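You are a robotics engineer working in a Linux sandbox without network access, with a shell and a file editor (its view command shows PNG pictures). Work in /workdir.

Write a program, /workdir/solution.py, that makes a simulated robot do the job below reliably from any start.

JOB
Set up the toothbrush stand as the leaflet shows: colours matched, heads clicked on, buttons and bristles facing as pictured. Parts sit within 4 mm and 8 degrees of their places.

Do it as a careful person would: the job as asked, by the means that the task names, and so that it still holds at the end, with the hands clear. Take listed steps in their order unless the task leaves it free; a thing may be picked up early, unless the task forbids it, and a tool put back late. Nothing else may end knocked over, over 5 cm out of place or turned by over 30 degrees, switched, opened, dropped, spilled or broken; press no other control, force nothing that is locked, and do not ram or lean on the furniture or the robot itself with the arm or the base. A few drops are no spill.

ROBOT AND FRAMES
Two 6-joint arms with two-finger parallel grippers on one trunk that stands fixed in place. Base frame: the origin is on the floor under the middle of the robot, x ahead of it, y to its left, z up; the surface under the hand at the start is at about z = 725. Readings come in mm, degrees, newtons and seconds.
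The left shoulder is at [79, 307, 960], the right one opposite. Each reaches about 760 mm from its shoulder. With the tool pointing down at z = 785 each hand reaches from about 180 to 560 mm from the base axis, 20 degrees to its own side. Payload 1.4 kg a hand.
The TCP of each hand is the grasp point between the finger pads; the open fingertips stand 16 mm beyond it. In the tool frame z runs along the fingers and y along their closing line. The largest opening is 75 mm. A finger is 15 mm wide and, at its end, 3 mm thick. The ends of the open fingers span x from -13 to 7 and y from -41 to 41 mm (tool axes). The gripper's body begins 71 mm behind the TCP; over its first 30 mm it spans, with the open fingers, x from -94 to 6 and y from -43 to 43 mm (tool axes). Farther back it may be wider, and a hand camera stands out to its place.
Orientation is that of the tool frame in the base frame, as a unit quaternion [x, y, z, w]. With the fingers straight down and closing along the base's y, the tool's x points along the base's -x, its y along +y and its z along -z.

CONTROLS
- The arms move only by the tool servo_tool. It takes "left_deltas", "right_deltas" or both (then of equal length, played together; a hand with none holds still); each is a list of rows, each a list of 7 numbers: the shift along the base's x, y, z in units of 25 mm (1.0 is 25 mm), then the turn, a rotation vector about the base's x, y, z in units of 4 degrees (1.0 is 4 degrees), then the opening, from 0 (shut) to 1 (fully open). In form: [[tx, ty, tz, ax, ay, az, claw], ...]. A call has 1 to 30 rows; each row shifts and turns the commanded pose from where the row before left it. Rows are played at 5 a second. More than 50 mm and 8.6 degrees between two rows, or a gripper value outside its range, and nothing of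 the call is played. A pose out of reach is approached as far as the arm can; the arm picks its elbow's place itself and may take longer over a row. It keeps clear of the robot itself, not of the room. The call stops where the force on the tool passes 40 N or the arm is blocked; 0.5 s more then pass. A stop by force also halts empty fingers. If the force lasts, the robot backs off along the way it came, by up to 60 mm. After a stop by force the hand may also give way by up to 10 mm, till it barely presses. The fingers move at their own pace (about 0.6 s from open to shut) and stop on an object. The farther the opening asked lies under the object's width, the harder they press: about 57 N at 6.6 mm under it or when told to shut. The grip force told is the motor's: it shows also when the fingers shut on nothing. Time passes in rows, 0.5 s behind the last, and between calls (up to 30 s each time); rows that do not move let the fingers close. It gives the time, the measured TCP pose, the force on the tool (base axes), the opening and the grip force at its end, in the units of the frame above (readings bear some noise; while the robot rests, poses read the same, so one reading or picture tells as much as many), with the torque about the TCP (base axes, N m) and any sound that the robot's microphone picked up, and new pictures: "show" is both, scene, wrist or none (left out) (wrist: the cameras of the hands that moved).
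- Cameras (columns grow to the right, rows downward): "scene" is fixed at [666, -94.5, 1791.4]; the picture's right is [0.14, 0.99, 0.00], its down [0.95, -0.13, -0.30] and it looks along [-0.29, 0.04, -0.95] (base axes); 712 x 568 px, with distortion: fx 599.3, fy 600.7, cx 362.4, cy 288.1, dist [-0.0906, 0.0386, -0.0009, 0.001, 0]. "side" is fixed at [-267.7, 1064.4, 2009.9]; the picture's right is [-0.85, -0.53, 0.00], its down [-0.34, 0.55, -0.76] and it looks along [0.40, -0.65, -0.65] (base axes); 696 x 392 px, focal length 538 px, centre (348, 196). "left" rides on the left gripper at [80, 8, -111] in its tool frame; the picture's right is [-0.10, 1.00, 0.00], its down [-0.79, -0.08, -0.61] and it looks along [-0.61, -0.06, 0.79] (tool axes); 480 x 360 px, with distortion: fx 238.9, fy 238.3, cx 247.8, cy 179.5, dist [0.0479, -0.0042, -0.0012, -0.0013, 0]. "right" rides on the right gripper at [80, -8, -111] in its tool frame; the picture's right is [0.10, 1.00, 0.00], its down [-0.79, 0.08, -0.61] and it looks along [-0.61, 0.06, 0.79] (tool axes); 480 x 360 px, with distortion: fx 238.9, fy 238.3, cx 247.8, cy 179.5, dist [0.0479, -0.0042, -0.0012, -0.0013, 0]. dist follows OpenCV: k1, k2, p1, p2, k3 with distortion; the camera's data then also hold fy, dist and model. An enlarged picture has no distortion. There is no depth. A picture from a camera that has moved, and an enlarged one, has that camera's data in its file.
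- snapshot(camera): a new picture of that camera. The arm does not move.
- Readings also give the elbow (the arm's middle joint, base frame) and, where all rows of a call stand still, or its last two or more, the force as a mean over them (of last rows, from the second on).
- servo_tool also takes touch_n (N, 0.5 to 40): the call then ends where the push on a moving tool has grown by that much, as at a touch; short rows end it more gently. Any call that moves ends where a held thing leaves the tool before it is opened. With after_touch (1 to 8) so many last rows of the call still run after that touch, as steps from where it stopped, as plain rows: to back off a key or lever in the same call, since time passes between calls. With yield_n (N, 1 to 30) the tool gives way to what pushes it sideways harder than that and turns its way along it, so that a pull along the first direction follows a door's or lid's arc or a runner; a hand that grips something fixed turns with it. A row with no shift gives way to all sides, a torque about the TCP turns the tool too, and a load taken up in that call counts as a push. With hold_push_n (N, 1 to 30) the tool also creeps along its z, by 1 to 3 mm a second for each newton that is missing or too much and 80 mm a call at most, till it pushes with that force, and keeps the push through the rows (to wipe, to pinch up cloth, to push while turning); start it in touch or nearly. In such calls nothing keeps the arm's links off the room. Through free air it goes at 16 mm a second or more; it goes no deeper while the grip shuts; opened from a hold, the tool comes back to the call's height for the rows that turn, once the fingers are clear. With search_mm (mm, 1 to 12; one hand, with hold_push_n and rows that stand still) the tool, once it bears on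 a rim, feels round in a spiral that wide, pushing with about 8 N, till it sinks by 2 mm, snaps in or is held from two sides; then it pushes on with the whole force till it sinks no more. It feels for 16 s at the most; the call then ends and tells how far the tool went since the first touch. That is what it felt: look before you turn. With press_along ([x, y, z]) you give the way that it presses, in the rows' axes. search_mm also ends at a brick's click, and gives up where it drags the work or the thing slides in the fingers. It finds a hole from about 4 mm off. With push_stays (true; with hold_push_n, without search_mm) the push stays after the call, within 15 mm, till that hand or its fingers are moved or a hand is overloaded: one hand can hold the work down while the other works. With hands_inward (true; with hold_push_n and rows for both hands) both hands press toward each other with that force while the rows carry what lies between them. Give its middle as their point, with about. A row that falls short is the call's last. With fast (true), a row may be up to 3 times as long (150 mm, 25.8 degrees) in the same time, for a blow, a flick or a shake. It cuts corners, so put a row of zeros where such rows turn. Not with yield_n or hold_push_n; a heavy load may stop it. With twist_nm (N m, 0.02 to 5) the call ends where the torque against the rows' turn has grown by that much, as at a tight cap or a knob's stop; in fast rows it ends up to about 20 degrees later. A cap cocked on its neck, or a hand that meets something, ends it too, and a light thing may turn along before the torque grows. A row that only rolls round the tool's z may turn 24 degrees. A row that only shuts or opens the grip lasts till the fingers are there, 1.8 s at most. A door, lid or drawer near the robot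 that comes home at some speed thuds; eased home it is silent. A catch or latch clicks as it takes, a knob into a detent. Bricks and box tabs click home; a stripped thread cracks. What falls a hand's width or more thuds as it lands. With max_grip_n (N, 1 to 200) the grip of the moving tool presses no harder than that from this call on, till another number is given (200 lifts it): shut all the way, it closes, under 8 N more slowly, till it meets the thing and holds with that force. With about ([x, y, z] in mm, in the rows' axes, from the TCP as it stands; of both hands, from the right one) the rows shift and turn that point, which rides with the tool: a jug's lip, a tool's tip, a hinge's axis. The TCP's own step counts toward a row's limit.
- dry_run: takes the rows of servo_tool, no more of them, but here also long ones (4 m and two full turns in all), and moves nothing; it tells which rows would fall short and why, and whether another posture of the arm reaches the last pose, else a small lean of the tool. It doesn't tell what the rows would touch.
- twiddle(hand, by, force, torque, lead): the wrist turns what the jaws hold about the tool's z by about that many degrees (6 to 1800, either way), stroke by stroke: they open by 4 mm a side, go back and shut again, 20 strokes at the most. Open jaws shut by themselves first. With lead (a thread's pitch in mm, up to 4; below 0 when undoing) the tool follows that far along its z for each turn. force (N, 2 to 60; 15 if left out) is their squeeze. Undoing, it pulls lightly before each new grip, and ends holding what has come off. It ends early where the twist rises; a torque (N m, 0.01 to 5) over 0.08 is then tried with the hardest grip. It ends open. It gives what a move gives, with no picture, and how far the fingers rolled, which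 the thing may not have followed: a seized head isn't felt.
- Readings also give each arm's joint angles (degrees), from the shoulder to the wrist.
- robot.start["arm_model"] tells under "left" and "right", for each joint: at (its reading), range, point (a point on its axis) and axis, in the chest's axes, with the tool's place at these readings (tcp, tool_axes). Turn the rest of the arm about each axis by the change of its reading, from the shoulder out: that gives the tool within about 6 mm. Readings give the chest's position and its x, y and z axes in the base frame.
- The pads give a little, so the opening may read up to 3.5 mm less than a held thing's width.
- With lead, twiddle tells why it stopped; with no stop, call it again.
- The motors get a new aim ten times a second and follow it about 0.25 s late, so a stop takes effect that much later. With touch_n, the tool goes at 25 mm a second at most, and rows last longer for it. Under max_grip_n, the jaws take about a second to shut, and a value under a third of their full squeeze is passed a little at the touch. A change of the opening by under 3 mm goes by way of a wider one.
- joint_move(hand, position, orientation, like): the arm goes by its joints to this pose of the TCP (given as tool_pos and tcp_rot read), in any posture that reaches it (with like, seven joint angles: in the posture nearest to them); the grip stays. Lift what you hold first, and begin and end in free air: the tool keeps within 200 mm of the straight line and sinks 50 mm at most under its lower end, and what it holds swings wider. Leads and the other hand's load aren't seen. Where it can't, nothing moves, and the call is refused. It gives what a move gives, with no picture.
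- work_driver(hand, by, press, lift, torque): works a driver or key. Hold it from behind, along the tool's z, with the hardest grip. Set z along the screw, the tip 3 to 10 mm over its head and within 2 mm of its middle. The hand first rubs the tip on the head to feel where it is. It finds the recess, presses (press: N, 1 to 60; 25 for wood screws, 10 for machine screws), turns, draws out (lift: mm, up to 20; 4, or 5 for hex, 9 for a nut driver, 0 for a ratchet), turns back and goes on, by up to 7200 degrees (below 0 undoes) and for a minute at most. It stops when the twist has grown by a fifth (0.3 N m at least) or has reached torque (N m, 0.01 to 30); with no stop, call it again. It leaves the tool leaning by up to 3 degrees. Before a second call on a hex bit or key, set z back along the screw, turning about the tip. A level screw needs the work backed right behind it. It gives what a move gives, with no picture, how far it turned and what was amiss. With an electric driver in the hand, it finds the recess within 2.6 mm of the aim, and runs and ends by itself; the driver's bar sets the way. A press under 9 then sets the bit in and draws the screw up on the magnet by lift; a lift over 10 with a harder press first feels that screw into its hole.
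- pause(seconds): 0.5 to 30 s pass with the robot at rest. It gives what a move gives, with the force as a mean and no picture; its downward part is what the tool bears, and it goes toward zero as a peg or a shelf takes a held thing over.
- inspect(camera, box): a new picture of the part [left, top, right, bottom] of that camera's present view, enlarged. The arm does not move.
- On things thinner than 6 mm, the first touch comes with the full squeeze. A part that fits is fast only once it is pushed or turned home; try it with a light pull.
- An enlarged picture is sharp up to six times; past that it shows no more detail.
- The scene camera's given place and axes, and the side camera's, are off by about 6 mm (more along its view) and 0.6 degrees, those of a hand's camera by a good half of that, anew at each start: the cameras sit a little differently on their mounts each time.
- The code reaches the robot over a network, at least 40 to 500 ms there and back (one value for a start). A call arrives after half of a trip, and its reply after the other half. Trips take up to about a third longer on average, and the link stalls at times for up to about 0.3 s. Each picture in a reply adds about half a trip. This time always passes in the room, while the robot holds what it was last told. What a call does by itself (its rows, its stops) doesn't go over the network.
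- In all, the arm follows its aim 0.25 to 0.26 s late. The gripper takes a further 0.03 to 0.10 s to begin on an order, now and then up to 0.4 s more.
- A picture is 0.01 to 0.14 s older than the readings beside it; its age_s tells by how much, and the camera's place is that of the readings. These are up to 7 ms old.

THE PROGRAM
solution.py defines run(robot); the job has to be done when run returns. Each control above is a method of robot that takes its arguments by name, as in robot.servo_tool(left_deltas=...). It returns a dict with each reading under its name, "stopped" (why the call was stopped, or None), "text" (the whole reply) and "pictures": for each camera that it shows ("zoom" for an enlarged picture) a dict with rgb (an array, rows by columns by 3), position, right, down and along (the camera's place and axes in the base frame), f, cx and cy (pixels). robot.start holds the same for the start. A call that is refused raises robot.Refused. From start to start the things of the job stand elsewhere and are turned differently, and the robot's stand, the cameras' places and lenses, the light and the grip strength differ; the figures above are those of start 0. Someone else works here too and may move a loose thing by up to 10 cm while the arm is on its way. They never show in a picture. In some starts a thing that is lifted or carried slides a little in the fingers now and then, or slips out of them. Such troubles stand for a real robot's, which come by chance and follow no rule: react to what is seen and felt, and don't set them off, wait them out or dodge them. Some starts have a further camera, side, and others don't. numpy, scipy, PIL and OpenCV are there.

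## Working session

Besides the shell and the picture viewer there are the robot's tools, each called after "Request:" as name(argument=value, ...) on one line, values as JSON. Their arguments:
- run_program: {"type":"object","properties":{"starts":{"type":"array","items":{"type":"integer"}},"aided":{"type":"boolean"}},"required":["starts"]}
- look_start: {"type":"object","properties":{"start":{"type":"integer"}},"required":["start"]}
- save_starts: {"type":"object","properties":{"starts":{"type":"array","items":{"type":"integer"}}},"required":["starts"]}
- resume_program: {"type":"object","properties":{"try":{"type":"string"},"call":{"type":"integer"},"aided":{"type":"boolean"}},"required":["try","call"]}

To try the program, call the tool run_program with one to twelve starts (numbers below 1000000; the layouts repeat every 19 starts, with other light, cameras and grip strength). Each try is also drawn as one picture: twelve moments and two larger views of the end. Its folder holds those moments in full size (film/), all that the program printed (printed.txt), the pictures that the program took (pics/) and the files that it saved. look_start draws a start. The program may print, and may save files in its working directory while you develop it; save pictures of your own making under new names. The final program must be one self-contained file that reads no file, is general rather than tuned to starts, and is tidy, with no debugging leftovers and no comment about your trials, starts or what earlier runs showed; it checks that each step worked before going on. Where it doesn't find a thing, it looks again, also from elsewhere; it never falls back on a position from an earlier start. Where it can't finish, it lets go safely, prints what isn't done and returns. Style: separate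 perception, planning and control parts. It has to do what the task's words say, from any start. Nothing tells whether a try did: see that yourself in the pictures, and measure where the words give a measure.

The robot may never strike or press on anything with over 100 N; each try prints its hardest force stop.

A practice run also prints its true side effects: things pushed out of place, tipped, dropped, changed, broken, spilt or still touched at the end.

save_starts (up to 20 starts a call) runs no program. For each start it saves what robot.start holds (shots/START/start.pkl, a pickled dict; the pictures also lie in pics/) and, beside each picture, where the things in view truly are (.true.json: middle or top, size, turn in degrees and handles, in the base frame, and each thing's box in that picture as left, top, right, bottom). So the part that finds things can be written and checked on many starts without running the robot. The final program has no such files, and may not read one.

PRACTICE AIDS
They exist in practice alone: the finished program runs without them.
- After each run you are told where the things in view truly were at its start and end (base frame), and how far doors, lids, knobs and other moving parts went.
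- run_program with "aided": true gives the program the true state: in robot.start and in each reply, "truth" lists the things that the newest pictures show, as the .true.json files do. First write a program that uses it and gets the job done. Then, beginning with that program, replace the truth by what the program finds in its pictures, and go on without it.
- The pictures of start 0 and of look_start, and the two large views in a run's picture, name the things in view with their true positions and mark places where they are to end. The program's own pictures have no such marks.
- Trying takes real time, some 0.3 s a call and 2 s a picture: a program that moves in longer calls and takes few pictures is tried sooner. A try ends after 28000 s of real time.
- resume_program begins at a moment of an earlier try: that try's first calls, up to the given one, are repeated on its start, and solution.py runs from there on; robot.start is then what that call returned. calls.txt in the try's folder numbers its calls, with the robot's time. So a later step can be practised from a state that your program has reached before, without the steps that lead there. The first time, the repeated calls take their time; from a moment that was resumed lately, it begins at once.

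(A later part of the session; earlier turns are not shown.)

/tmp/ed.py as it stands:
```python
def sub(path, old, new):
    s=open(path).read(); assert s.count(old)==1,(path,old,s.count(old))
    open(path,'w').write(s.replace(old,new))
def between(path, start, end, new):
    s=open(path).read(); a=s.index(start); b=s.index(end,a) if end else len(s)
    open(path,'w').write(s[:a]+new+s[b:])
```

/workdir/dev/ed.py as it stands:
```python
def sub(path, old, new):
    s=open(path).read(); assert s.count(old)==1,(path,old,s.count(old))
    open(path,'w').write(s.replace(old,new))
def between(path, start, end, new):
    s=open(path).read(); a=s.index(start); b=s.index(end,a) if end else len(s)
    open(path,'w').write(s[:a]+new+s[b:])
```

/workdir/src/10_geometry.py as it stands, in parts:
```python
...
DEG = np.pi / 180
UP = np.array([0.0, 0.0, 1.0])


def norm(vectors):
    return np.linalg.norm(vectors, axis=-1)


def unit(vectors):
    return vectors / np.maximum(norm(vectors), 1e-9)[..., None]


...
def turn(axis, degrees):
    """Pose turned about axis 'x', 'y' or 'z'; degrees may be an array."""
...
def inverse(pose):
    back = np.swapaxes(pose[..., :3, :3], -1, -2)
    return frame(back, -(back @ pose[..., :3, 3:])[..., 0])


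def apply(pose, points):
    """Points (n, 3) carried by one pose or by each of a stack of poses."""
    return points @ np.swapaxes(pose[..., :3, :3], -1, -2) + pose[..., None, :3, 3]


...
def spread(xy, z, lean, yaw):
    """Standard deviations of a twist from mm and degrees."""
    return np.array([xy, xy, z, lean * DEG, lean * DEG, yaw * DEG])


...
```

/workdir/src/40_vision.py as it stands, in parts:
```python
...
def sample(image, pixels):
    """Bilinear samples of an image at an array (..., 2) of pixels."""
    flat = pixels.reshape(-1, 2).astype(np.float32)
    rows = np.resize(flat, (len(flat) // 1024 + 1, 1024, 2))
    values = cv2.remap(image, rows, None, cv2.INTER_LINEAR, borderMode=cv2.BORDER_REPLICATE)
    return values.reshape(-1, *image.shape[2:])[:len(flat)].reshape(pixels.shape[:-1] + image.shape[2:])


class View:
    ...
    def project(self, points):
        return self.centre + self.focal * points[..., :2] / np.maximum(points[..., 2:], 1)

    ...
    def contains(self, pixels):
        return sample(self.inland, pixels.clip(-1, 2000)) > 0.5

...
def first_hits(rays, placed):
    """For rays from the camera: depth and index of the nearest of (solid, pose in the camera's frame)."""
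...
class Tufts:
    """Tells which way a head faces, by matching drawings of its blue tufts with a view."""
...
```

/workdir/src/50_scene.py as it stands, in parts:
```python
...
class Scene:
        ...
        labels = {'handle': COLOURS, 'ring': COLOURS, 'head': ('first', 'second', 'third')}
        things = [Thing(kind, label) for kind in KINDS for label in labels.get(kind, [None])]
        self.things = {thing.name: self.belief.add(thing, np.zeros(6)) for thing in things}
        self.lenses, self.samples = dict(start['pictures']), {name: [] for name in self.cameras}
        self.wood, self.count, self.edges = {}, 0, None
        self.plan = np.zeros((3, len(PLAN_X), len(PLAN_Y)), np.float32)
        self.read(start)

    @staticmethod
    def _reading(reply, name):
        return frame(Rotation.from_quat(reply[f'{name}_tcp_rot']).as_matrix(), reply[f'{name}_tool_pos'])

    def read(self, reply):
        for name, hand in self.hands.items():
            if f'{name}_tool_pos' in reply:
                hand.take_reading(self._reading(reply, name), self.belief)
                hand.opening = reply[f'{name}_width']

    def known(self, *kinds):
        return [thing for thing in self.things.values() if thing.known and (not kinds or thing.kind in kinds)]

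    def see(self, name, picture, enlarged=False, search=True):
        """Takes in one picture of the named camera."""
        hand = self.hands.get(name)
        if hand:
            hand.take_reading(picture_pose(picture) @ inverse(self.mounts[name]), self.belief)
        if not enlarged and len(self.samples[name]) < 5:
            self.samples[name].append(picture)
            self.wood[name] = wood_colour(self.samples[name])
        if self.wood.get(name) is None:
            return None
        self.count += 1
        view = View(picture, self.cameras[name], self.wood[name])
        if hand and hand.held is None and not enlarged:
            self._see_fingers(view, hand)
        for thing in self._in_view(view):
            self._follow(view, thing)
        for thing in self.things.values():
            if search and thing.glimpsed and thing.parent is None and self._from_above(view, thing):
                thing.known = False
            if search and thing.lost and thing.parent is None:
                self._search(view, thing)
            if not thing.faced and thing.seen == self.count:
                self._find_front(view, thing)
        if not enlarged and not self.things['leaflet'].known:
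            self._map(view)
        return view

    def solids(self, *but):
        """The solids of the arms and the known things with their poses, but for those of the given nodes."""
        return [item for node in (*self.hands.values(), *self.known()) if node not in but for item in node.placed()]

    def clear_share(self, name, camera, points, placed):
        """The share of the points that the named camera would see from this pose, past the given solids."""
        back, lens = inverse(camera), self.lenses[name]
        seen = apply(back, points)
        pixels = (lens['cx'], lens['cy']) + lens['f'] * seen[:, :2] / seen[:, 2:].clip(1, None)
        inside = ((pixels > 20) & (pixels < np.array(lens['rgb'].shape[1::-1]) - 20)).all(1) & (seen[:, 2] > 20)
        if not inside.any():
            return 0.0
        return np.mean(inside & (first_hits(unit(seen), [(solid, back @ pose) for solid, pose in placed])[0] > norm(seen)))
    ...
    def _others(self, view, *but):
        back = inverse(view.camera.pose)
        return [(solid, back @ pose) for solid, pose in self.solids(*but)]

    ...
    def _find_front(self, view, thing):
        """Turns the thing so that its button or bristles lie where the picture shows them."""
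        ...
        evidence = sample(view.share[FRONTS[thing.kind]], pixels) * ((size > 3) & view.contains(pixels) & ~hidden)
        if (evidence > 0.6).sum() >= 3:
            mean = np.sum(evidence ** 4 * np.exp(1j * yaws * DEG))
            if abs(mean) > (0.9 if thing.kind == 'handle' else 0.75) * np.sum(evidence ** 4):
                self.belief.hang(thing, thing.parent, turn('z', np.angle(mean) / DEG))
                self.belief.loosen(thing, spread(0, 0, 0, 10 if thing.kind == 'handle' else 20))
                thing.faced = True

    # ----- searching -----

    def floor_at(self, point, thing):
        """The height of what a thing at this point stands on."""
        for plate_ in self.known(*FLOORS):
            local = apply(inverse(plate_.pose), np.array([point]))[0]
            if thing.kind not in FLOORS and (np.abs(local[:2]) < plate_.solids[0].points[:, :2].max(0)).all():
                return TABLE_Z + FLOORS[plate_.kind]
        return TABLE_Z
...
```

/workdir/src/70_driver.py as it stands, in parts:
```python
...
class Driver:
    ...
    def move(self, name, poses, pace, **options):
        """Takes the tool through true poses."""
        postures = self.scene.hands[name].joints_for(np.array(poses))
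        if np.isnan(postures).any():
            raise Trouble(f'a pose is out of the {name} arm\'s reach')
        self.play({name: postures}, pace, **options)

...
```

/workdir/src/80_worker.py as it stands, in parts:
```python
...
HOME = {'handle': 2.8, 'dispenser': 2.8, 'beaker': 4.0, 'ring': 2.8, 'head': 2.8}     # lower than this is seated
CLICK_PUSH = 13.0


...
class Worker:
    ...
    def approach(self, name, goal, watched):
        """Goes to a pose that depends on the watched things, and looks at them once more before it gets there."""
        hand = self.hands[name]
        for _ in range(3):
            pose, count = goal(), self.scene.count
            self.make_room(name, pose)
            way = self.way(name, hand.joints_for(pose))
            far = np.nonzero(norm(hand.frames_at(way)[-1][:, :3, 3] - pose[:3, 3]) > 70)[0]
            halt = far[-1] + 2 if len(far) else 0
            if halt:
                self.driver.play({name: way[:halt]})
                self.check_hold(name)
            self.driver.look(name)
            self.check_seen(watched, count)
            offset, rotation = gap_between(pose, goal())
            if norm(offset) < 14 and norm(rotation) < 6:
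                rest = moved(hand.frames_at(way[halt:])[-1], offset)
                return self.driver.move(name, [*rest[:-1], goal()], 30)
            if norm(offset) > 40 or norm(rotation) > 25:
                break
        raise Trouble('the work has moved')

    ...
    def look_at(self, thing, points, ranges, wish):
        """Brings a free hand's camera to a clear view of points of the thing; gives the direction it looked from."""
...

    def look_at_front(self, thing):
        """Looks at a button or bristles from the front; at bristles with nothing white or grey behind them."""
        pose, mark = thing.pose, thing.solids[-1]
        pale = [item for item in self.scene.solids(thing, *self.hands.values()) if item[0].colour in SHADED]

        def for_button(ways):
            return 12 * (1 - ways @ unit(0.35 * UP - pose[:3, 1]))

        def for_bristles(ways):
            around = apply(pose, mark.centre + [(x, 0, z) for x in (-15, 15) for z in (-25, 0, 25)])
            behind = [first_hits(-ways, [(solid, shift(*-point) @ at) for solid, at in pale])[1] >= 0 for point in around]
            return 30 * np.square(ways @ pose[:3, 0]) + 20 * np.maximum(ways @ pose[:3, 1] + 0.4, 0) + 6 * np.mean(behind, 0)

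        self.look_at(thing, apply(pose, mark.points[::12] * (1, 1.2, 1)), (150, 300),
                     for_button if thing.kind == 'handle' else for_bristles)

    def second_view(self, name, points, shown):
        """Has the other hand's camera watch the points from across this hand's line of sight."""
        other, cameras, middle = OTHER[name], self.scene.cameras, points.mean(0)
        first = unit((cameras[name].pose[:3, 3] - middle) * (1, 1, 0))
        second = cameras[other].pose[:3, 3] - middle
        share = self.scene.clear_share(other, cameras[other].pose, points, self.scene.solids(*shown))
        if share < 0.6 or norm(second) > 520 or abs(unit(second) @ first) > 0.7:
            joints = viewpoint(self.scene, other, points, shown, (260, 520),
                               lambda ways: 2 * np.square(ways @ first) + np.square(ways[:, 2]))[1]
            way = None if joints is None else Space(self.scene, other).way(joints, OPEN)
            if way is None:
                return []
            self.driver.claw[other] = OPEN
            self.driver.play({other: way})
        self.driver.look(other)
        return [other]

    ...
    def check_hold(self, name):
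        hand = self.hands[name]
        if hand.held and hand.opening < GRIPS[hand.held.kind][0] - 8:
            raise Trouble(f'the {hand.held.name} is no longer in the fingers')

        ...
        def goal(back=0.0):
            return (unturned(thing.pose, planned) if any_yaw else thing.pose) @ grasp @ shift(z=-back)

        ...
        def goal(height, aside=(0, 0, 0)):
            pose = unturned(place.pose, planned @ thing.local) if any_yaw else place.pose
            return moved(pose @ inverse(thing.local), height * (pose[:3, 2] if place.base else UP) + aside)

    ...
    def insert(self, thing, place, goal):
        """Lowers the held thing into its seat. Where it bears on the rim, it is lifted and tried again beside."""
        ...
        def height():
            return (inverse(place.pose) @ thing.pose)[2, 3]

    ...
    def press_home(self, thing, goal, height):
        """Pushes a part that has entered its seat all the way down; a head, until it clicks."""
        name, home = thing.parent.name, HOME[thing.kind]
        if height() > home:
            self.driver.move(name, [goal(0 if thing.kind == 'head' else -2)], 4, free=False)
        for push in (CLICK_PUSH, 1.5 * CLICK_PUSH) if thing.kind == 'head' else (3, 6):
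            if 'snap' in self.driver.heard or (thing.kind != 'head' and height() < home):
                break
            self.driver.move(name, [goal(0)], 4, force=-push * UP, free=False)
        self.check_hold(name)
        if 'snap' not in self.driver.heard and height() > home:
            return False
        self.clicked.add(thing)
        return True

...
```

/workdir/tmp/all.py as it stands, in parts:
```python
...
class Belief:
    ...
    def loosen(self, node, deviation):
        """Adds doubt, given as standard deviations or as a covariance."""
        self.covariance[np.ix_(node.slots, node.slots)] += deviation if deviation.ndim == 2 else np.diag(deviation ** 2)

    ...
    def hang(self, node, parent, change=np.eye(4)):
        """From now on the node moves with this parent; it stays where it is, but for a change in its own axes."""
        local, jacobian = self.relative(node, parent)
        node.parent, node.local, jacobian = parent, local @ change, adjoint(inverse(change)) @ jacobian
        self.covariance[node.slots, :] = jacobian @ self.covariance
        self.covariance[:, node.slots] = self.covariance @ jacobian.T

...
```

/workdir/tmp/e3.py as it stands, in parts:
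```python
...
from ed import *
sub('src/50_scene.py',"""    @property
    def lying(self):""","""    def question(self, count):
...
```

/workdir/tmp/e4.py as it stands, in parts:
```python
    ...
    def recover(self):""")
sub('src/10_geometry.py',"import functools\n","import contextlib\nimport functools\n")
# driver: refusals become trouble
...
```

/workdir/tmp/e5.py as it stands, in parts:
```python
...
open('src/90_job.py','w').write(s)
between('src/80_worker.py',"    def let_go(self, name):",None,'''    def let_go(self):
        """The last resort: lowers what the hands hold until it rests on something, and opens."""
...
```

```bash
cd /workdir; python3 - <<'E'
import sys; sys.path.insert(0,'dev')
from ed import *
f='src/50_scene.py'
between(f,"    @staticmethod\n    def _yaw_blur","    # ----- searching -----",'''    @staticmethod
    def _yaw_blur(view, thing, match):
        """An outline tells which way a button faces only if that is seen in full, and never which way bristles do."""
        if thing.kind != 'handle':
            return 40.0 if thing.kind == 'head' else 0.08
        pose, button = inverse(view.camera.pose) @ thing.pose, thing.solids[-1]
        facing = unit(inverse(pose)[:3, 3] - button.centre)[1] < -0.47
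        shown = match.found[match.outline.owner == len(thing.solids) - 1].sum()
        return 1.0 if facing and shown >= 10 and view.contains(view.project(apply(pose, button.points))).all() else 40.0

    def _turn(self, thing, yaw, deviation):
        self.belief.hang(thing, thing.parent, turn('z', yaw))
        self.belief.loosen(thing, spread(0, 0, 0, deviation))
        thing.faced = True

    def _find_button(self, view, handle):
        """Turns a handle so that its button lies where the picture shows it."""
        yaws = np.arange(0, 360, 5)
        poses = inverse(view.camera.pose) @ handle.pose @ turn('z', yaws)
        spots = apply(poses, np.array([[0, -handle.radius, BUTTON_Z]]))[:, 0]
        rays, pixels = unit(spots), view.project(spots)
        size = view.focal * 10 / spots[:, 2] * (rays * poses[:, :3, 1]).sum(1)
        hidden = first_hits(rays, self._others(view, handle))[0] < norm(spots) - 3
        evidence = sample(view.share['white'], pixels) * ((size > 3) & view.contains(pixels) & ~hidden)
        mean = np.sum(evidence ** 4 * np.exp(1j * yaws * DEG))
        if (evidence > 0.6).sum() >= 3 and abs(mean) > 0.9 * np.sum(evidence ** 4):
            self._turn(handle, np.angle(mean) / DEG, 10)

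    def _see_tufts(self, view, head):
        """Takes in which way a head faces, if the picture shows its bristles large and in full."""
        pose = inverse(view.camera.pose) @ head.pose
        spots = apply(pose, DISC_Z * UP + 8 * CORNERS)
        if not (20 < spots[:, 2].min() < view.focal / 2.3 and view.contains(view.project(spots)).all()) or (
                first_hits(unit(spots), self._others(view, head))[0] < norm(spots) - 10).any():
            return
        tufts = Tufts(view, pose)
        if tufts.likeness < 0.88 or tufts.deviation > 15:
            return
        doubt = self.belief.doubt(head, view.camera)[5, 5] / DEG ** 2
        if not head.faced or tufts.yaw ** 2 > 6 * (doubt + tufts.deviation ** 2):
            self._turn(head, tufts.yaw, tufts.deviation + 2)
        elif tufts.deviation < 5:
            self.belief.pin(head, view.camera, pose @ turn('z', tufts.yaw), spread(1e3, 1e3, 1e3, tufts.deviation))

''')
sub(f,"""            if not thing.faced and thing.seen == self.count:
                self._find_front(view, thing)
""","""            if thing.kind == 'head' and not thing.lost:
                self._see_tufts(view, thing)
            elif not thing.faced and thing.seen == self.count:
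                self._find_button(view, thing)
""")
sub('src/10_geometry.py',"UP = np.array([0.0, 0.0, 1.0])\n","UP = np.array([0.0, 0.0, 1.0])\nCORNERS = np.array(list(itertools.product((-1.0, 1.0), repeat=3)))\n")
between('src/80_worker.py',"    def look_at_front(self","    def second_view",'''    def look_at_front(self, thing):
        """Looks at a button or bristles from the front and from a little above."""
        best = unit((0.35 if thing.kind == 'handle' else 0.7) * thing.pose[:3, 2] - thing.pose[:3, 1])
        points = apply(thing.pose, thing.solids[-1].points[::12] * (1, 1.2, 1))
        self.look_at(thing, points, (150, 300), lambda ways: 8 * (1 - ways @ best) + 15 * np.square(ways @ thing.pose[:3, 0]))

''')
between('src/80_worker.py',"        for push in (CLICK_PUSH","        self.check_hold(name)\n        if 'snap' not in",'''        for push in CLICK_PUSHES if thing.kind == 'head' else SEAT_PUSHES:
            if 'snap' in self.driver.heard or (thing.kind != 'head' and height() < home):
                break
            with contextlib.suppress(Trouble):
                self.driver.move(name, [goal(0)], 4, force=-push * UP, free=False)
''')
sub('src/80_worker.py',"CLICK_PUSH = 13.0\n","SEAT_PUSHES, CLICK_PUSHES = (3, 6), (9, 13, 19)                 # N, tried in turn\n")
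E
for r in 017_start101 017_start104 017_start105 017_start106; do echo == $r; grep -E "DROPPED|FOUND|OVER|not to be found" runs/$r/log.txt | cut -c1-200; done
```

```text
== 017_start101
[124 249s] DROPPED purple handle at [350. 207. 787.]
[129 264s] FOUND purple handle [349. 205. 805.] lean0 y-95 {'centre': [356.0, 197.0, 805.0], 'yaw': -95.0, 'tilt': 0, 'foot_top_z': [731.0, 879.0]}
[260 477s] DROPPED purple ring at [ 220. -358.  786.]
[265 486s] OVER purple ring [ 224. -362.  737.] lean0 y-0 {'centre': [230.0, -367.0, 737.0], 'yaw': 145.0, 'tilt': 0, 'foot_top_z': [733.0, 741.0]}
[268 494s] FOUND purple ring [ 224. -362.  737.] lean0 y0 {'centre': [230.0, -367.0, 737.0], 'yaw': 145.0, 'tilt': 0, 'foot_top_z': [733.0, 741.0]}
[464 827s] DROPPED third head at [ 297. -384.  773.]
[469 835s] OVER third head [ 289. -388.  768.] lean0 y2 unfaced {'centre': [293.0, -390.0, 768.0], 'yaw': -139.0, 'tilt': 0, 'foot_top_z': [733.0, 804.0]}
[469 835s] FOUND third head [ 289. -388.  768.] lean0 y2 unfaced {'centre': [293.0, -390.0, 768.0], 'yaw': -139.0, 'tilt': 0, 'foot_top_z': [733.0, 804.0]}
[539 966s] DROPPED dispenser at [489. 226. 765.]
[544 979s] FOUND dispenser [460. 151. 737.] lean91 y-22 {'centre': [466.0, 144.0, 738.0], 'yaw': 159.0, 'tilt': 91, 'foot_top_z': [717.0, 758.0]}
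== 017_start104
[56 150s] DROPPED beaker at [486.  27. 753.]
[63 173s] OVER beaker [536.  10. 751.] lean92 y72 {'centre': [539.0, 9.0, 752.0], 'yaw': 66.0, 'tilt': 92, 'foot_top_z': [713.0, 790.0]}
[67 186s] FOUND beaker [536.   9. 752.] lean92 y72 {'centre': [539.0, 9.0, 752.0], 'yaw': 66.0, 'tilt': 92, 'foot_top_z': [713.0, 790.0]}
[133 368s] DROPPED orange handle at [501. 282. 874.]
[139 384s] OVER orange handle [488. 273. 804.] lean0 y-57 {'centre': [493.0, 272.0, 805.0], 'yaw': -61.0, 'tilt': 0, 'foot_top_z': [731.0, 879.0]}
[142 392s] FOUND orange handle [489. 270. 806.] lean0 y-58 {'centre': [493.0, 272.0, 805.0], 'yaw': -61.0, 'tilt': 0, 'foot_top_z': [731.0, 879.0]}
[285 621s] DROPPED orange ring at [ 668. -296.  806.]
[290 629s] FOUND orange ring [ 666. -318.  729.] lean0 y0 {'centre': [670.0, -312.0, 729.0], 'yaw': -106.0, 'tilt': 0, 'foot_top_z': [725.0, 733.0]}
[412 808s] DROPPED first head at [ 578. -122.  806.]
[418 820s] OVER first head [ 547. -127.  732.] lean88 y-8 {'centre': [558.0, -153.0, 760.0], 'yaw': -83.0, 'tilt': 0, 'foot_top_z': [725.0, 796.0]}
[455 910s] TROUBLE in find : the first head is not to be found
[455 910s] Trouble: the first head is not to be found.
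[460 922s] OVER first head [ 546. -127.  732.] lean87 y-3 {'centre': [558.0, -153.0, 760.0], 'yaw': -83.0, 'tilt': 0, 'foot_top_z': [725.0, 796.0]}
[464 935s] FOUND first head [ 556. -156.  760.] lean0 y-0 unfaced {'centre': [558.0, -153.0, 760.0], 'yaw': -83.0, 'tilt': 0, 'foot_top_z': [725.0, 796.0]}
[554 1130s] OVER orange ring [654.  -8. 864.] lean0 y11 {'centre': [659.0, -6.0, 863.0], 'yaw': -96.0, 'tilt': 0, 'foot_top_z': [859.0, 867.0]}
[554 1130s] FOUND orange ring [654.  -8. 864.] lean0 y11 {'centre': [659.0, -6.0, 863.0], 'yaw': -96.0, 'tilt': 0, 'foot_top_z': [859.0, 867.0]}
[587 1185s] OVER green handle [623.  38. 823.] lean2 y-59 LOST {'centre': [659.0, -6.0, 811.0], 'yaw': -61.0, 'tilt': 0, 'foot_top_z': [737.0, 885.0]}
[612 1253s] TROUBLE in find : the green handle is not to be found
[612 1253s] Trouble: the green handle is not to be found.
[633 1266s] OVER green handle [623.  38. 823.] lean2 y-59 LOST {'centre': [659.0, -6.0, 811.0], 'yaw': -61.0, 'tilt': 0, 'foot_top_z': [737.0, 885.0]}
[658 1332s] TROUBLE in find : the green handle is not to be found
[658 1332s] Trouble: the green handle is not to be found.
[684 1374s] FOUND green handle [ 335. -453.  739.] lean87 y-78 unfaced {'centre': [382.0, -441.0, 736.0], 'yaw': -75.0, 'tilt': 92, 'foot_top_z': [715.0, 757.0]}
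[688 1393s] OVER green ring [ 419. -430.  729.] lean0 y-0 {'centre': [434.0, -429.0, 734.0], 'yaw': 107.0, 'tilt': 90, 'foot_top_z': [721.0, 746.0]}
[691 1400s] FOUND green ring [ 425. -433.  735.] lean90 y-74 {'centre': [434.0, -429.0, 734.0], 'yaw': 107.0, 'tilt': 90, 'foot_top_z': [721.0, 746.0]}
[756 1528s] OVER purple ring [679. -57. 864.] lean0 y-29 {'centre': [686.0, -54.0, 863.0], 'yaw': -143.0, 'tilt': 0, 'foot_top_z': [859.0, 867.0]}
[756 1528s] FOUND purple ring [679. -57. 864.] lean0 y-29 {'centre': [686.0, -54.0, 863.0], 'yaw': -143.0, 'tilt': 0, 'foot_top_z': [859.0, 867.0]}
[778 1575s] OVER orange handle [ 519. -346.  739.] lean90 y99 unfaced {'centre': [529.0, -343.0, 736.0], 'yaw': 107.0, 'tilt': 92, 'foot_top_z': [718.0, 755.0]}
[782 1586s] FOUND orange handle [ 529. -344.  737.] lean95 y100 unfaced {'centre': [529.0, -343.0, 736.0], 'yaw': 107.0, 'tilt': 92, 'foot_top_z': [718.0, 755.0]}
[794 1606s] OVER orange ring [ 449. -361.  734.] lean90 y108 {'centre': [434.0, -429.0, 734.0], 'yaw': 107.0, 'tilt': 90, 'foot_top_z': [721.0, 746.0]}
[798 1621s] FOUND orange ring [ 448. -357.  734.] lean90 y93 {'centre': [434.0, -429.0, 734.0], 'yaw': 107.0, 'tilt': 90, 'foot_top_z': [721.0, 746.0]}
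[801 1627s] FOUND second head [ 613. -329.  732.] lean92 y-85 {'centre': [620.0, -328.0, 734.0], 'yaw': 109.0, 'tilt': 91, 'foot_top_z': [724.0, 743.0]}
[999 1962s] FOUND green handle [474. -63. 738.] lean89 y-136 unfaced {'centre': [484.0, -61.0, 737.0], 'yaw': -136.0, 'tilt': 91, 'foot_top_z': [718.0, 756.0]}
== 017_start105
[69 150s] DROPPED orange handle at [369. 124. 893.]
[74 159s] FOUND orange handle [440.  99. 735.] lean91 y-130 {'centre': [448.0, 95.0, 736.0], 'yaw': -129.0, 'tilt': 92, 'foot_top_z': [715.0, 758.0]}
[135 279s] DROPPED green ring at [ 385. -108.  887.]
[140 288s] FOUND green ring [ 414. -152.  729.] lean0 y-0 {'centre': [424.0, -156.0, 729.0], 'yaw': 94.0, 'tilt': 0, 'foot_top_z': [725.0, 733.0]}
[292 583s] DROPPED third head at [ 426. -185.  882.]
[302 603s] OVER third head [ 415. -244.  732.] lean93 y-27 unfaced {'centre': [435.0, -226.0, 760.0], 'yaw': -58.0, 'tilt': 0, 'foot_top_z': [725.0, 796.0]}
[314 630s] FOUND third head [ 415. -244.  732.] lean93 y-27 unfaced {'centre': [435.0, -226.0, 760.0], 'yaw': -58.0, 'tilt': 0, 'foot_top_z': [725.0, 796.0]}
[329 683s] OVER third head [ 414. -245.  730.] lean93 y-27 unfaced {'centre': [435.0, -226.0, 760.0], 'yaw': -58.0, 'tilt': 0, 'foot_top_z': [725.0, 796.0]}
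[329 683s] FOUND third head [ 414. -245.  730.] lean93 y-27 unfaced {'centre': [435.0, -226.0, 760.0], 'yaw': -58.0, 'tilt': 0, 'foot_top_z': [725.0, 796.0]}
[394 800s] DROPPED beaker at [ 515. -347.  771.]
[401 814s] OVER beaker [ 509. -356.  751.] lean87 y-18 {'centre': [523.0, -349.0, 763.0], 'yaw': -91.0, 'tilt': 0, 'foot_top_z': [725.0, 801.0]}
[401 814s] FOUND beaker [ 509. -356.  751.] lean87 y-18 {'centre': [523.0, -349.0, 763.0], 'yaw': -91.0, 'tilt': 0, 'foot_top_z': [725.0, 801.0]}
[413 844s] OVER beaker [ 509. -356.  751.] lean88 y-18 {'centre': [523.0, -349.0, 763.0], 'yaw': -91.0, 'tilt': 0, 'foot_top_z': [725.0, 801.0]}
[413 844s] FOUND beaker [ 509. -356.  751.] lean88 y-18 {'centre': [523.0, -349.0, 763.0], 'yaw': -91.0, 'tilt': 0, 'foot_top_z': [725.0, 801.0]}
[423 866s] FOUND beaker [ 513. -345.  763.] lean0 y-5 {'centre': [523.0, -349.0, 763.0], 'yaw': -91.0, 'tilt': 0, 'foot_top_z': [725.0, 801.0]}
== 017_start106
[53 113s] DROPPED green handle at [378. 220. 770.]
[188 378s] FOUND green ring [ 355. -161.  729.] lean0 y-0 {'centre': [356.0, -161.0, 729.0], 'yaw': 63.0, 'tilt': 0, 'foot_top_z': [725.0, 733.0]}
[256 485s] DROPPED orange ring at [ 653. -231.  807.]
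[261 492s] FOUND orange ring [ 663. -302.  730.] lean90 y0 {'centre': [663.0, -303.0, 729.0], 'yaw': 16.0, 'tilt': 0, 'foot_top_z': [725.0, 733.0]}
[282 529s] FOUND orange ring [ 660. -301.  729.] lean0 y0 {'centre': [659.0, -303.0, 729.0], 'yaw': 16.0, 'tilt': 0, 'foot_top_z': [725.0, 733.0]}
[499 913s] DROPPED third head at [530.  -7. 876.]
[505 925s] OVER third head [545. -43. 760.] lean0 y-3 unfaced {'centre': [545.0, -48.0, 760.0], 'yaw': -29.0, 'tilt': 0, 'foot_top_z': [725.0, 796.0]}
[515 954s] FOUND third head [546. -43. 760.] lean0 y-1 unfaced {'centre': [545.0, -48.0, 760.0], 'yaw': -29.0, 'tilt': 0, 'foot_top_z': [725.0, 796.0]}
[615 1140s] OVER third head [375. -44. 760.] lean0 y-50 LOST {'centre': [308.0, -46.0, 727.0], 'yaw': -69.0, 'tilt': 95, 'foot_top_z': [712.0, 743.0]}
[640 1216s] TROUBLE in find : the third head is not to be found
[640 1216s] Trouble: the third head is not to be found.
[660 1235s] OVER third head [375. -44. 760.] lean0 y-50 LOST {'centre': [308.0, -46.0, 727.0], 'yaw': -69.0, 'tilt': 95, 'foot_top_z': [712.0, 743.0]}
[685 1307s] TROUBLE in find : the third head is not to be found
[685 1307s] Trouble: the third head is not to be found.
[699 1339s] DROPPED dispenser at [485. 301. 750.]
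[704 1346s] FOUND dispenser [421. 322. 743.] lean86 y-98 {'centre': [425.0, 319.0, 743.0], 'yaw': -89.0, 'tilt': 86, 'foot_top_z': [721.0, 764.0]}
```

```bash
cd /workdir; cat dev/sheet.py dev/bench.py dev/show.sh; sed -n '/^\[60[0-9] /,/^\[64[01] /p' runs/017_start106/log.txt | cut -c1-170 | head -70
```

```text
import sys,glob
from PIL import Image
fs=[]
for a in sys.argv[1:]:
    if a.startswith('0') and '_start' in a: run=a
    else: fs.append(glob.glob(f'/workdir/runs/{run}/ov/{int(a):04d}_*.jpg')[0])
ims=[Image.open(f) for f in fs]; ims=[i.resize((480,int(i.height*480/i.width))) for i in ims]
n=min(3,len(ims)); H=max(i.height for i in ims); o=Image.new('RGB',(480*n,H*((len(ims)+n-1)//n)))
for k,i in enumerate(ims): o.paste(i,(480*(k%n),H*(k//n)))
o.save('/workdir/tmp/v.png')
"bench.py [kinds]: matches on the dumped pictures, by kind"
from load import *
import collections
KEY={'stand':'toothbrush stand','holder':'handle holder','rack':'brush head rack','dispenser':'toothpaste dispenser','beaker':'rinsing beaker','handle':'toothbrush handle','ring':'marker ring','head':'brush head'}
def frames_(runs,zoom=None):
    for run in runs:
        for d in pickle.load(open(f'/workdir/tmp/bench_{run}.pkl','rb')):
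            if zoom is not None and d['zoom']!=zoom: continue
            d['run']=run; yield d
_T={}
def setup(d):
    v=View(dict(d['pic'],rgb=cv2.imdecode(d['pic']['rgb'],1)),None,d['wood']); back=inverse(d['cam']); nodes=[]
    for n,(kind,label,pose,faced,par) in d['things'].items():
        t=_T.get(n) or _T.setdefault(n,Thing(kind,label)); t.local,t.faced,t.par=pose,faced,par; nodes.append(t)
    hands=[]
    for n,(e,r,o) in d['hands'].items():
        h=_T.get(n) or _T.setdefault(n,Hand(n,r)); h.errors,h.reading,h.opening=e,r,o; hands.append(h)
    others=lambda t:[(s,back@p) for x in nodes+hands if x is not t for s,p in x.placed()]
    return v,back,nodes,others
def truth(d,t):
    T=d['truth'] or []; T=T['things'] if isinstance(T,dict) else T
    c=[x for x in T if x['name']==KEY[t.kind] and norm(np.array(x['centre'][:2])-t.pose[:2,3])<22]
    return min(c,key=lambda x:norm(np.array(x['centre'][:2])-t.pose[:2,3])) if c else None
RUNS=['013_start38','013_start36','013_start30','013_start21']
if __name__=='__main__':
    kinds=sys.argv[1].split(','); st=collections.defaultdict(list)
    for i,d in enumerate(frames_(RUNS)):
        if i%int((sys.argv+['1'])[2]): continue
        if not any(k in kinds for k,*_ in d['things'].values()): continue
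        v,back,nodes,others=setup(d)
        for t in nodes:
            if t.kind not in kinds: continue
            m=Match(v,t.shape,back@t.pose,np.diag(spread(1,1,.7,6 if t.kind in('head','handle') else 1)**2),others(t))
            if m.count<20: continue
            tr=truth(d,t); e=wrap(yaw_of(t.pose@from_twist(m.twist))-tr['yaw']) if tr and not t.round else np.nan
            sd=np.sqrt(np.linalg.inv(m.information+np.diag(spread(1,1,.7,60)**-2))[5,5])/DEG
            st[t.kind,'held' if t.par in HANDS else '','zoom' if d['zoom'] else '',d['name'] in HANDS].append((m.support,m.count,e,sd,d['n'],int(d['run'][-2:])))
    for k,a in sorted(st.items()):
        a=np.array(a); ok=(a[:,0]>.75)&(a[:,3]<3)&np.isfinite(a[:,2])
        print(k,len(a),'support',np.percentile(a[:,0],(10,25,50)).round(2),'count',np.median(a[:,1]),'yaw',ok.sum(),np.percentile(a[ok,2],(2,16,50,84,98)).round(1) if ok.any() else '',np.median(a[ok,3]).round(1) if ok.any() else '')
    pickle.dump(dict(st),open('/workdir/tmp/bench_out.pkl','wb'))
#!/bin/bash
# show.sh run from to : compact log between call numbers
awk -v a=$2 -v b=$3 '{n=substr($1,2)+0} n>=a && n<=b' /workdir/runs/$1/log.txt | grep -v "stops so far" | sed -e "s/{'centre': /{/; s/'foot_top_z': //; s/'yaw': /y/; s/'tilt': /t/; s/  */ /g; s/np.float64//g"
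[600 1140s]       see scene z stan:383/0.97/1 beak:120/1.00/1 puhand:92/1.00/1 orhand:85/1.00/1 rack:81/1.00/10 grhand:75/1.00/1 thhead:116/0.12/11w MISS disp:9/1.00/0w -
[601 1140s]       see scene z stan:247/1.00/1 beak:120/1.00/1 puhand:100/1.00/1 grhand:94/1.00/1 orhand:94/1.00/0 rack:42/1.00/2 thhead:119/0.12/11w MISS hold:68/1.00/3 f
[602 1140s]       see scene z stan:439/0.98/1 beak:120/1.00/0 puhand:84/1.00/0 orhand:77/1.00/0 rack:74/1.00/2 grhand:69/1.00/0 thhead:124/0.13/11w MISS hold:28/1.00/0
[603 1140s]       see scene z rack:51/1.00/0 beak:40/1.00/0 thhead:75/0.16/13w MISS
[604 1140s]       see scene z rack:120/0.98/0 beak:62/1.00/0
[605 1140s]       see scene z stan:443/0.97/1 disp:264/0.97/2 puhand:106/1.00/1 orhand:98/1.00/0 grhand:97/1.00/0 fihead:38/0.71/0w - beak:38/1.00/0 thhead:127/0.14/11w M
[606 1140s]       see scene z stan:475/0.98/1 disp:271/0.97/1 puhand:108/1.00/0 orhand:99/1.00/0 grhand:98/1.00/0 beak:61/0.98/1 fihead:43/0.63/0w hold:93/0.99/1 sehead:6
[607 1140s]       see scene z stan:183/0.94/1 rack:37/1.00/0 puhand:12/1.00/0 -
[608 1140s]       see scene z rack:120/0.98/1 beak:17/1.00/0 -
[609 1140s]       see scene z stan:31/0.97/0
[610 1140s]       see scene z 
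[611 1140s]       see scene z rack:120/0.99/0 beak:36/1.00/0
[612 1140s]       see scene z disp:284/0.97/0 grhand:73/1.00/0 fihead:39/0.77/0w orhand:42/1.00/0 puhand:37/1.00/0 hold:79/0.97/1 sehead:69/0.87/0 puring:36/0.94/0 orring
[613 1140s]       see scene z disp:290/0.97/0 puhand:87/1.00/0 orhand:45/1.00/0 hold:50/1.00/0 sehead:36/0.81/0w puring:37/1.00/0 orring:10/0.60/0 -
[614 1140s]       see scene z rack:120/0.98/0
[615 1140s]       see scene z 
[615 1140s] OVER third head [375. -44. 760.] lean0 y-50 LOST {'centre': [308.0, -46.0, 727.0], 'yaw': -69.0, 'tilt': 95, 'foot_top_z': [712.0, 743.0]}
[618 1169s]       see right  stan:124/0.82/1 beak:75/1.00/1 rack:56/1.00/2
[619 1169s]       see right z thhead:66/0.03/4 MISS stan:23/1.00/0
[619 1169s] LOOK AT third head [ 0.67 -0.27  0.69] [375. -44. 760.] lean0 y-50 LOST sd 11.5 {'centre': [308.0, -46.0, 727.0], 'yaw': -69.0, 'tilt': 95, 'foot_top_z': [712
[623 1182s]       see left  stan:159/0.96/0 disp:94/0.97/5 rack:69/1.00/1 beak:51/0.98/1 grhand:31/0.97/1 orhand:31/0.94/1 fihead:59/0.92/1 hold:60/1.00/15 puhand:15/1.00
[624 1182s]       see right  stan:161/0.95/2 rack:120/0.99/7 disp:55/0.82/0 grhand:51/0.98/0 puhand:50/0.96/0 beak:51/0.92/1 orhand:50/0.94/0 hold:75/1.00/1 sehead:53/0.8
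[626 1187s]       see left  stan:207/0.94/4 disp:68/0.93/0 puhand:53/0.98/0 orhand:50/1.00/0 grhand:40/1.00/0 hold:120/1.00/2 beak:8/1.00/0 - sehead:15/1.00/0 - puring:11
[627 1187s]       see right  rack:114/1.00/0 beak:78/0.97/1 stan:18/1.00/1 - thhead:15/0.00/0 -
[629 1190s]       see left  stan:192/0.98/3 disp:82/0.98/0 beak:59/1.00/1 grhand:49/0.98/1 puhand:46/0.98/0 orhand:46/1.00/1 hold:83/1.00/1 fihead:80/0.91/1 sehead:71/0.9
[630 1190s]       see right  rack:116/1.00/2 stan:108/0.95/3 beak:76/0.99/0 puhand:32/0.97/1 thhead:52/0.00/0 MISS
[632 1194s]       see scene  stan:162/0.93/2 rack:119/0.99/1 disp:66/0.92/0 beak:63/1.00/1 puhand:45/0.96/0 grhand:44/0.98/0 orhand:45/0.89/0 hold:46/1.00/1 thhead:37/0.1
[633 1194s]       see side  stan:146/0.97/6 rack:113/1.00/2 beak:49/0.98/1 disp:43/0.95/0 hold:112/1.00/1 orhand:23/0.83/0 grhand:23/0.87/0 puhand:20/0.95/0 sehead:20/0.8
[633 1194s] AROUND lost: ['third head']
[636 1208s]       see left  beak:91/0.98/0 rack:90/1.00/2 sehead:132/0.73/2 puhand:12/0.92/1 - stan:23/1.00/1 thhead:43/0.00/10 MISS puring:28/1.00/0
[637 1208s]       see left z thhead:275/0.00/0 MISS sehead:53/0.87/0w
[637 1208s] LOOK AT third head [-0.32  0.53  0.79] [374. -44. 760.] lean0 y-50 LOST sd 11.5 {'centre': [308.0, -46.0, 727.0], 'yaw': -69.0, 'tilt': 95, 'foot_top_z': [712
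[639 1216s]       see left  stan:174/0.95/1 rack:80/0.95/3 grhand:71/0.92/0 beak:47/1.00/1 orhand:44/0.80/0w puhand:29/0.90/1 fihead:88/0.99/1 thhead:58/0.00/0 MISS grrin
[640 1216s]       see left z thhead:257/0.00/0 MISS beak:14/1.00/0 -
```

```bash
cd /workdir; python3 dev/sheet.py 017_start106 600 601 602 603 619 637
```

```text
(no output)
```

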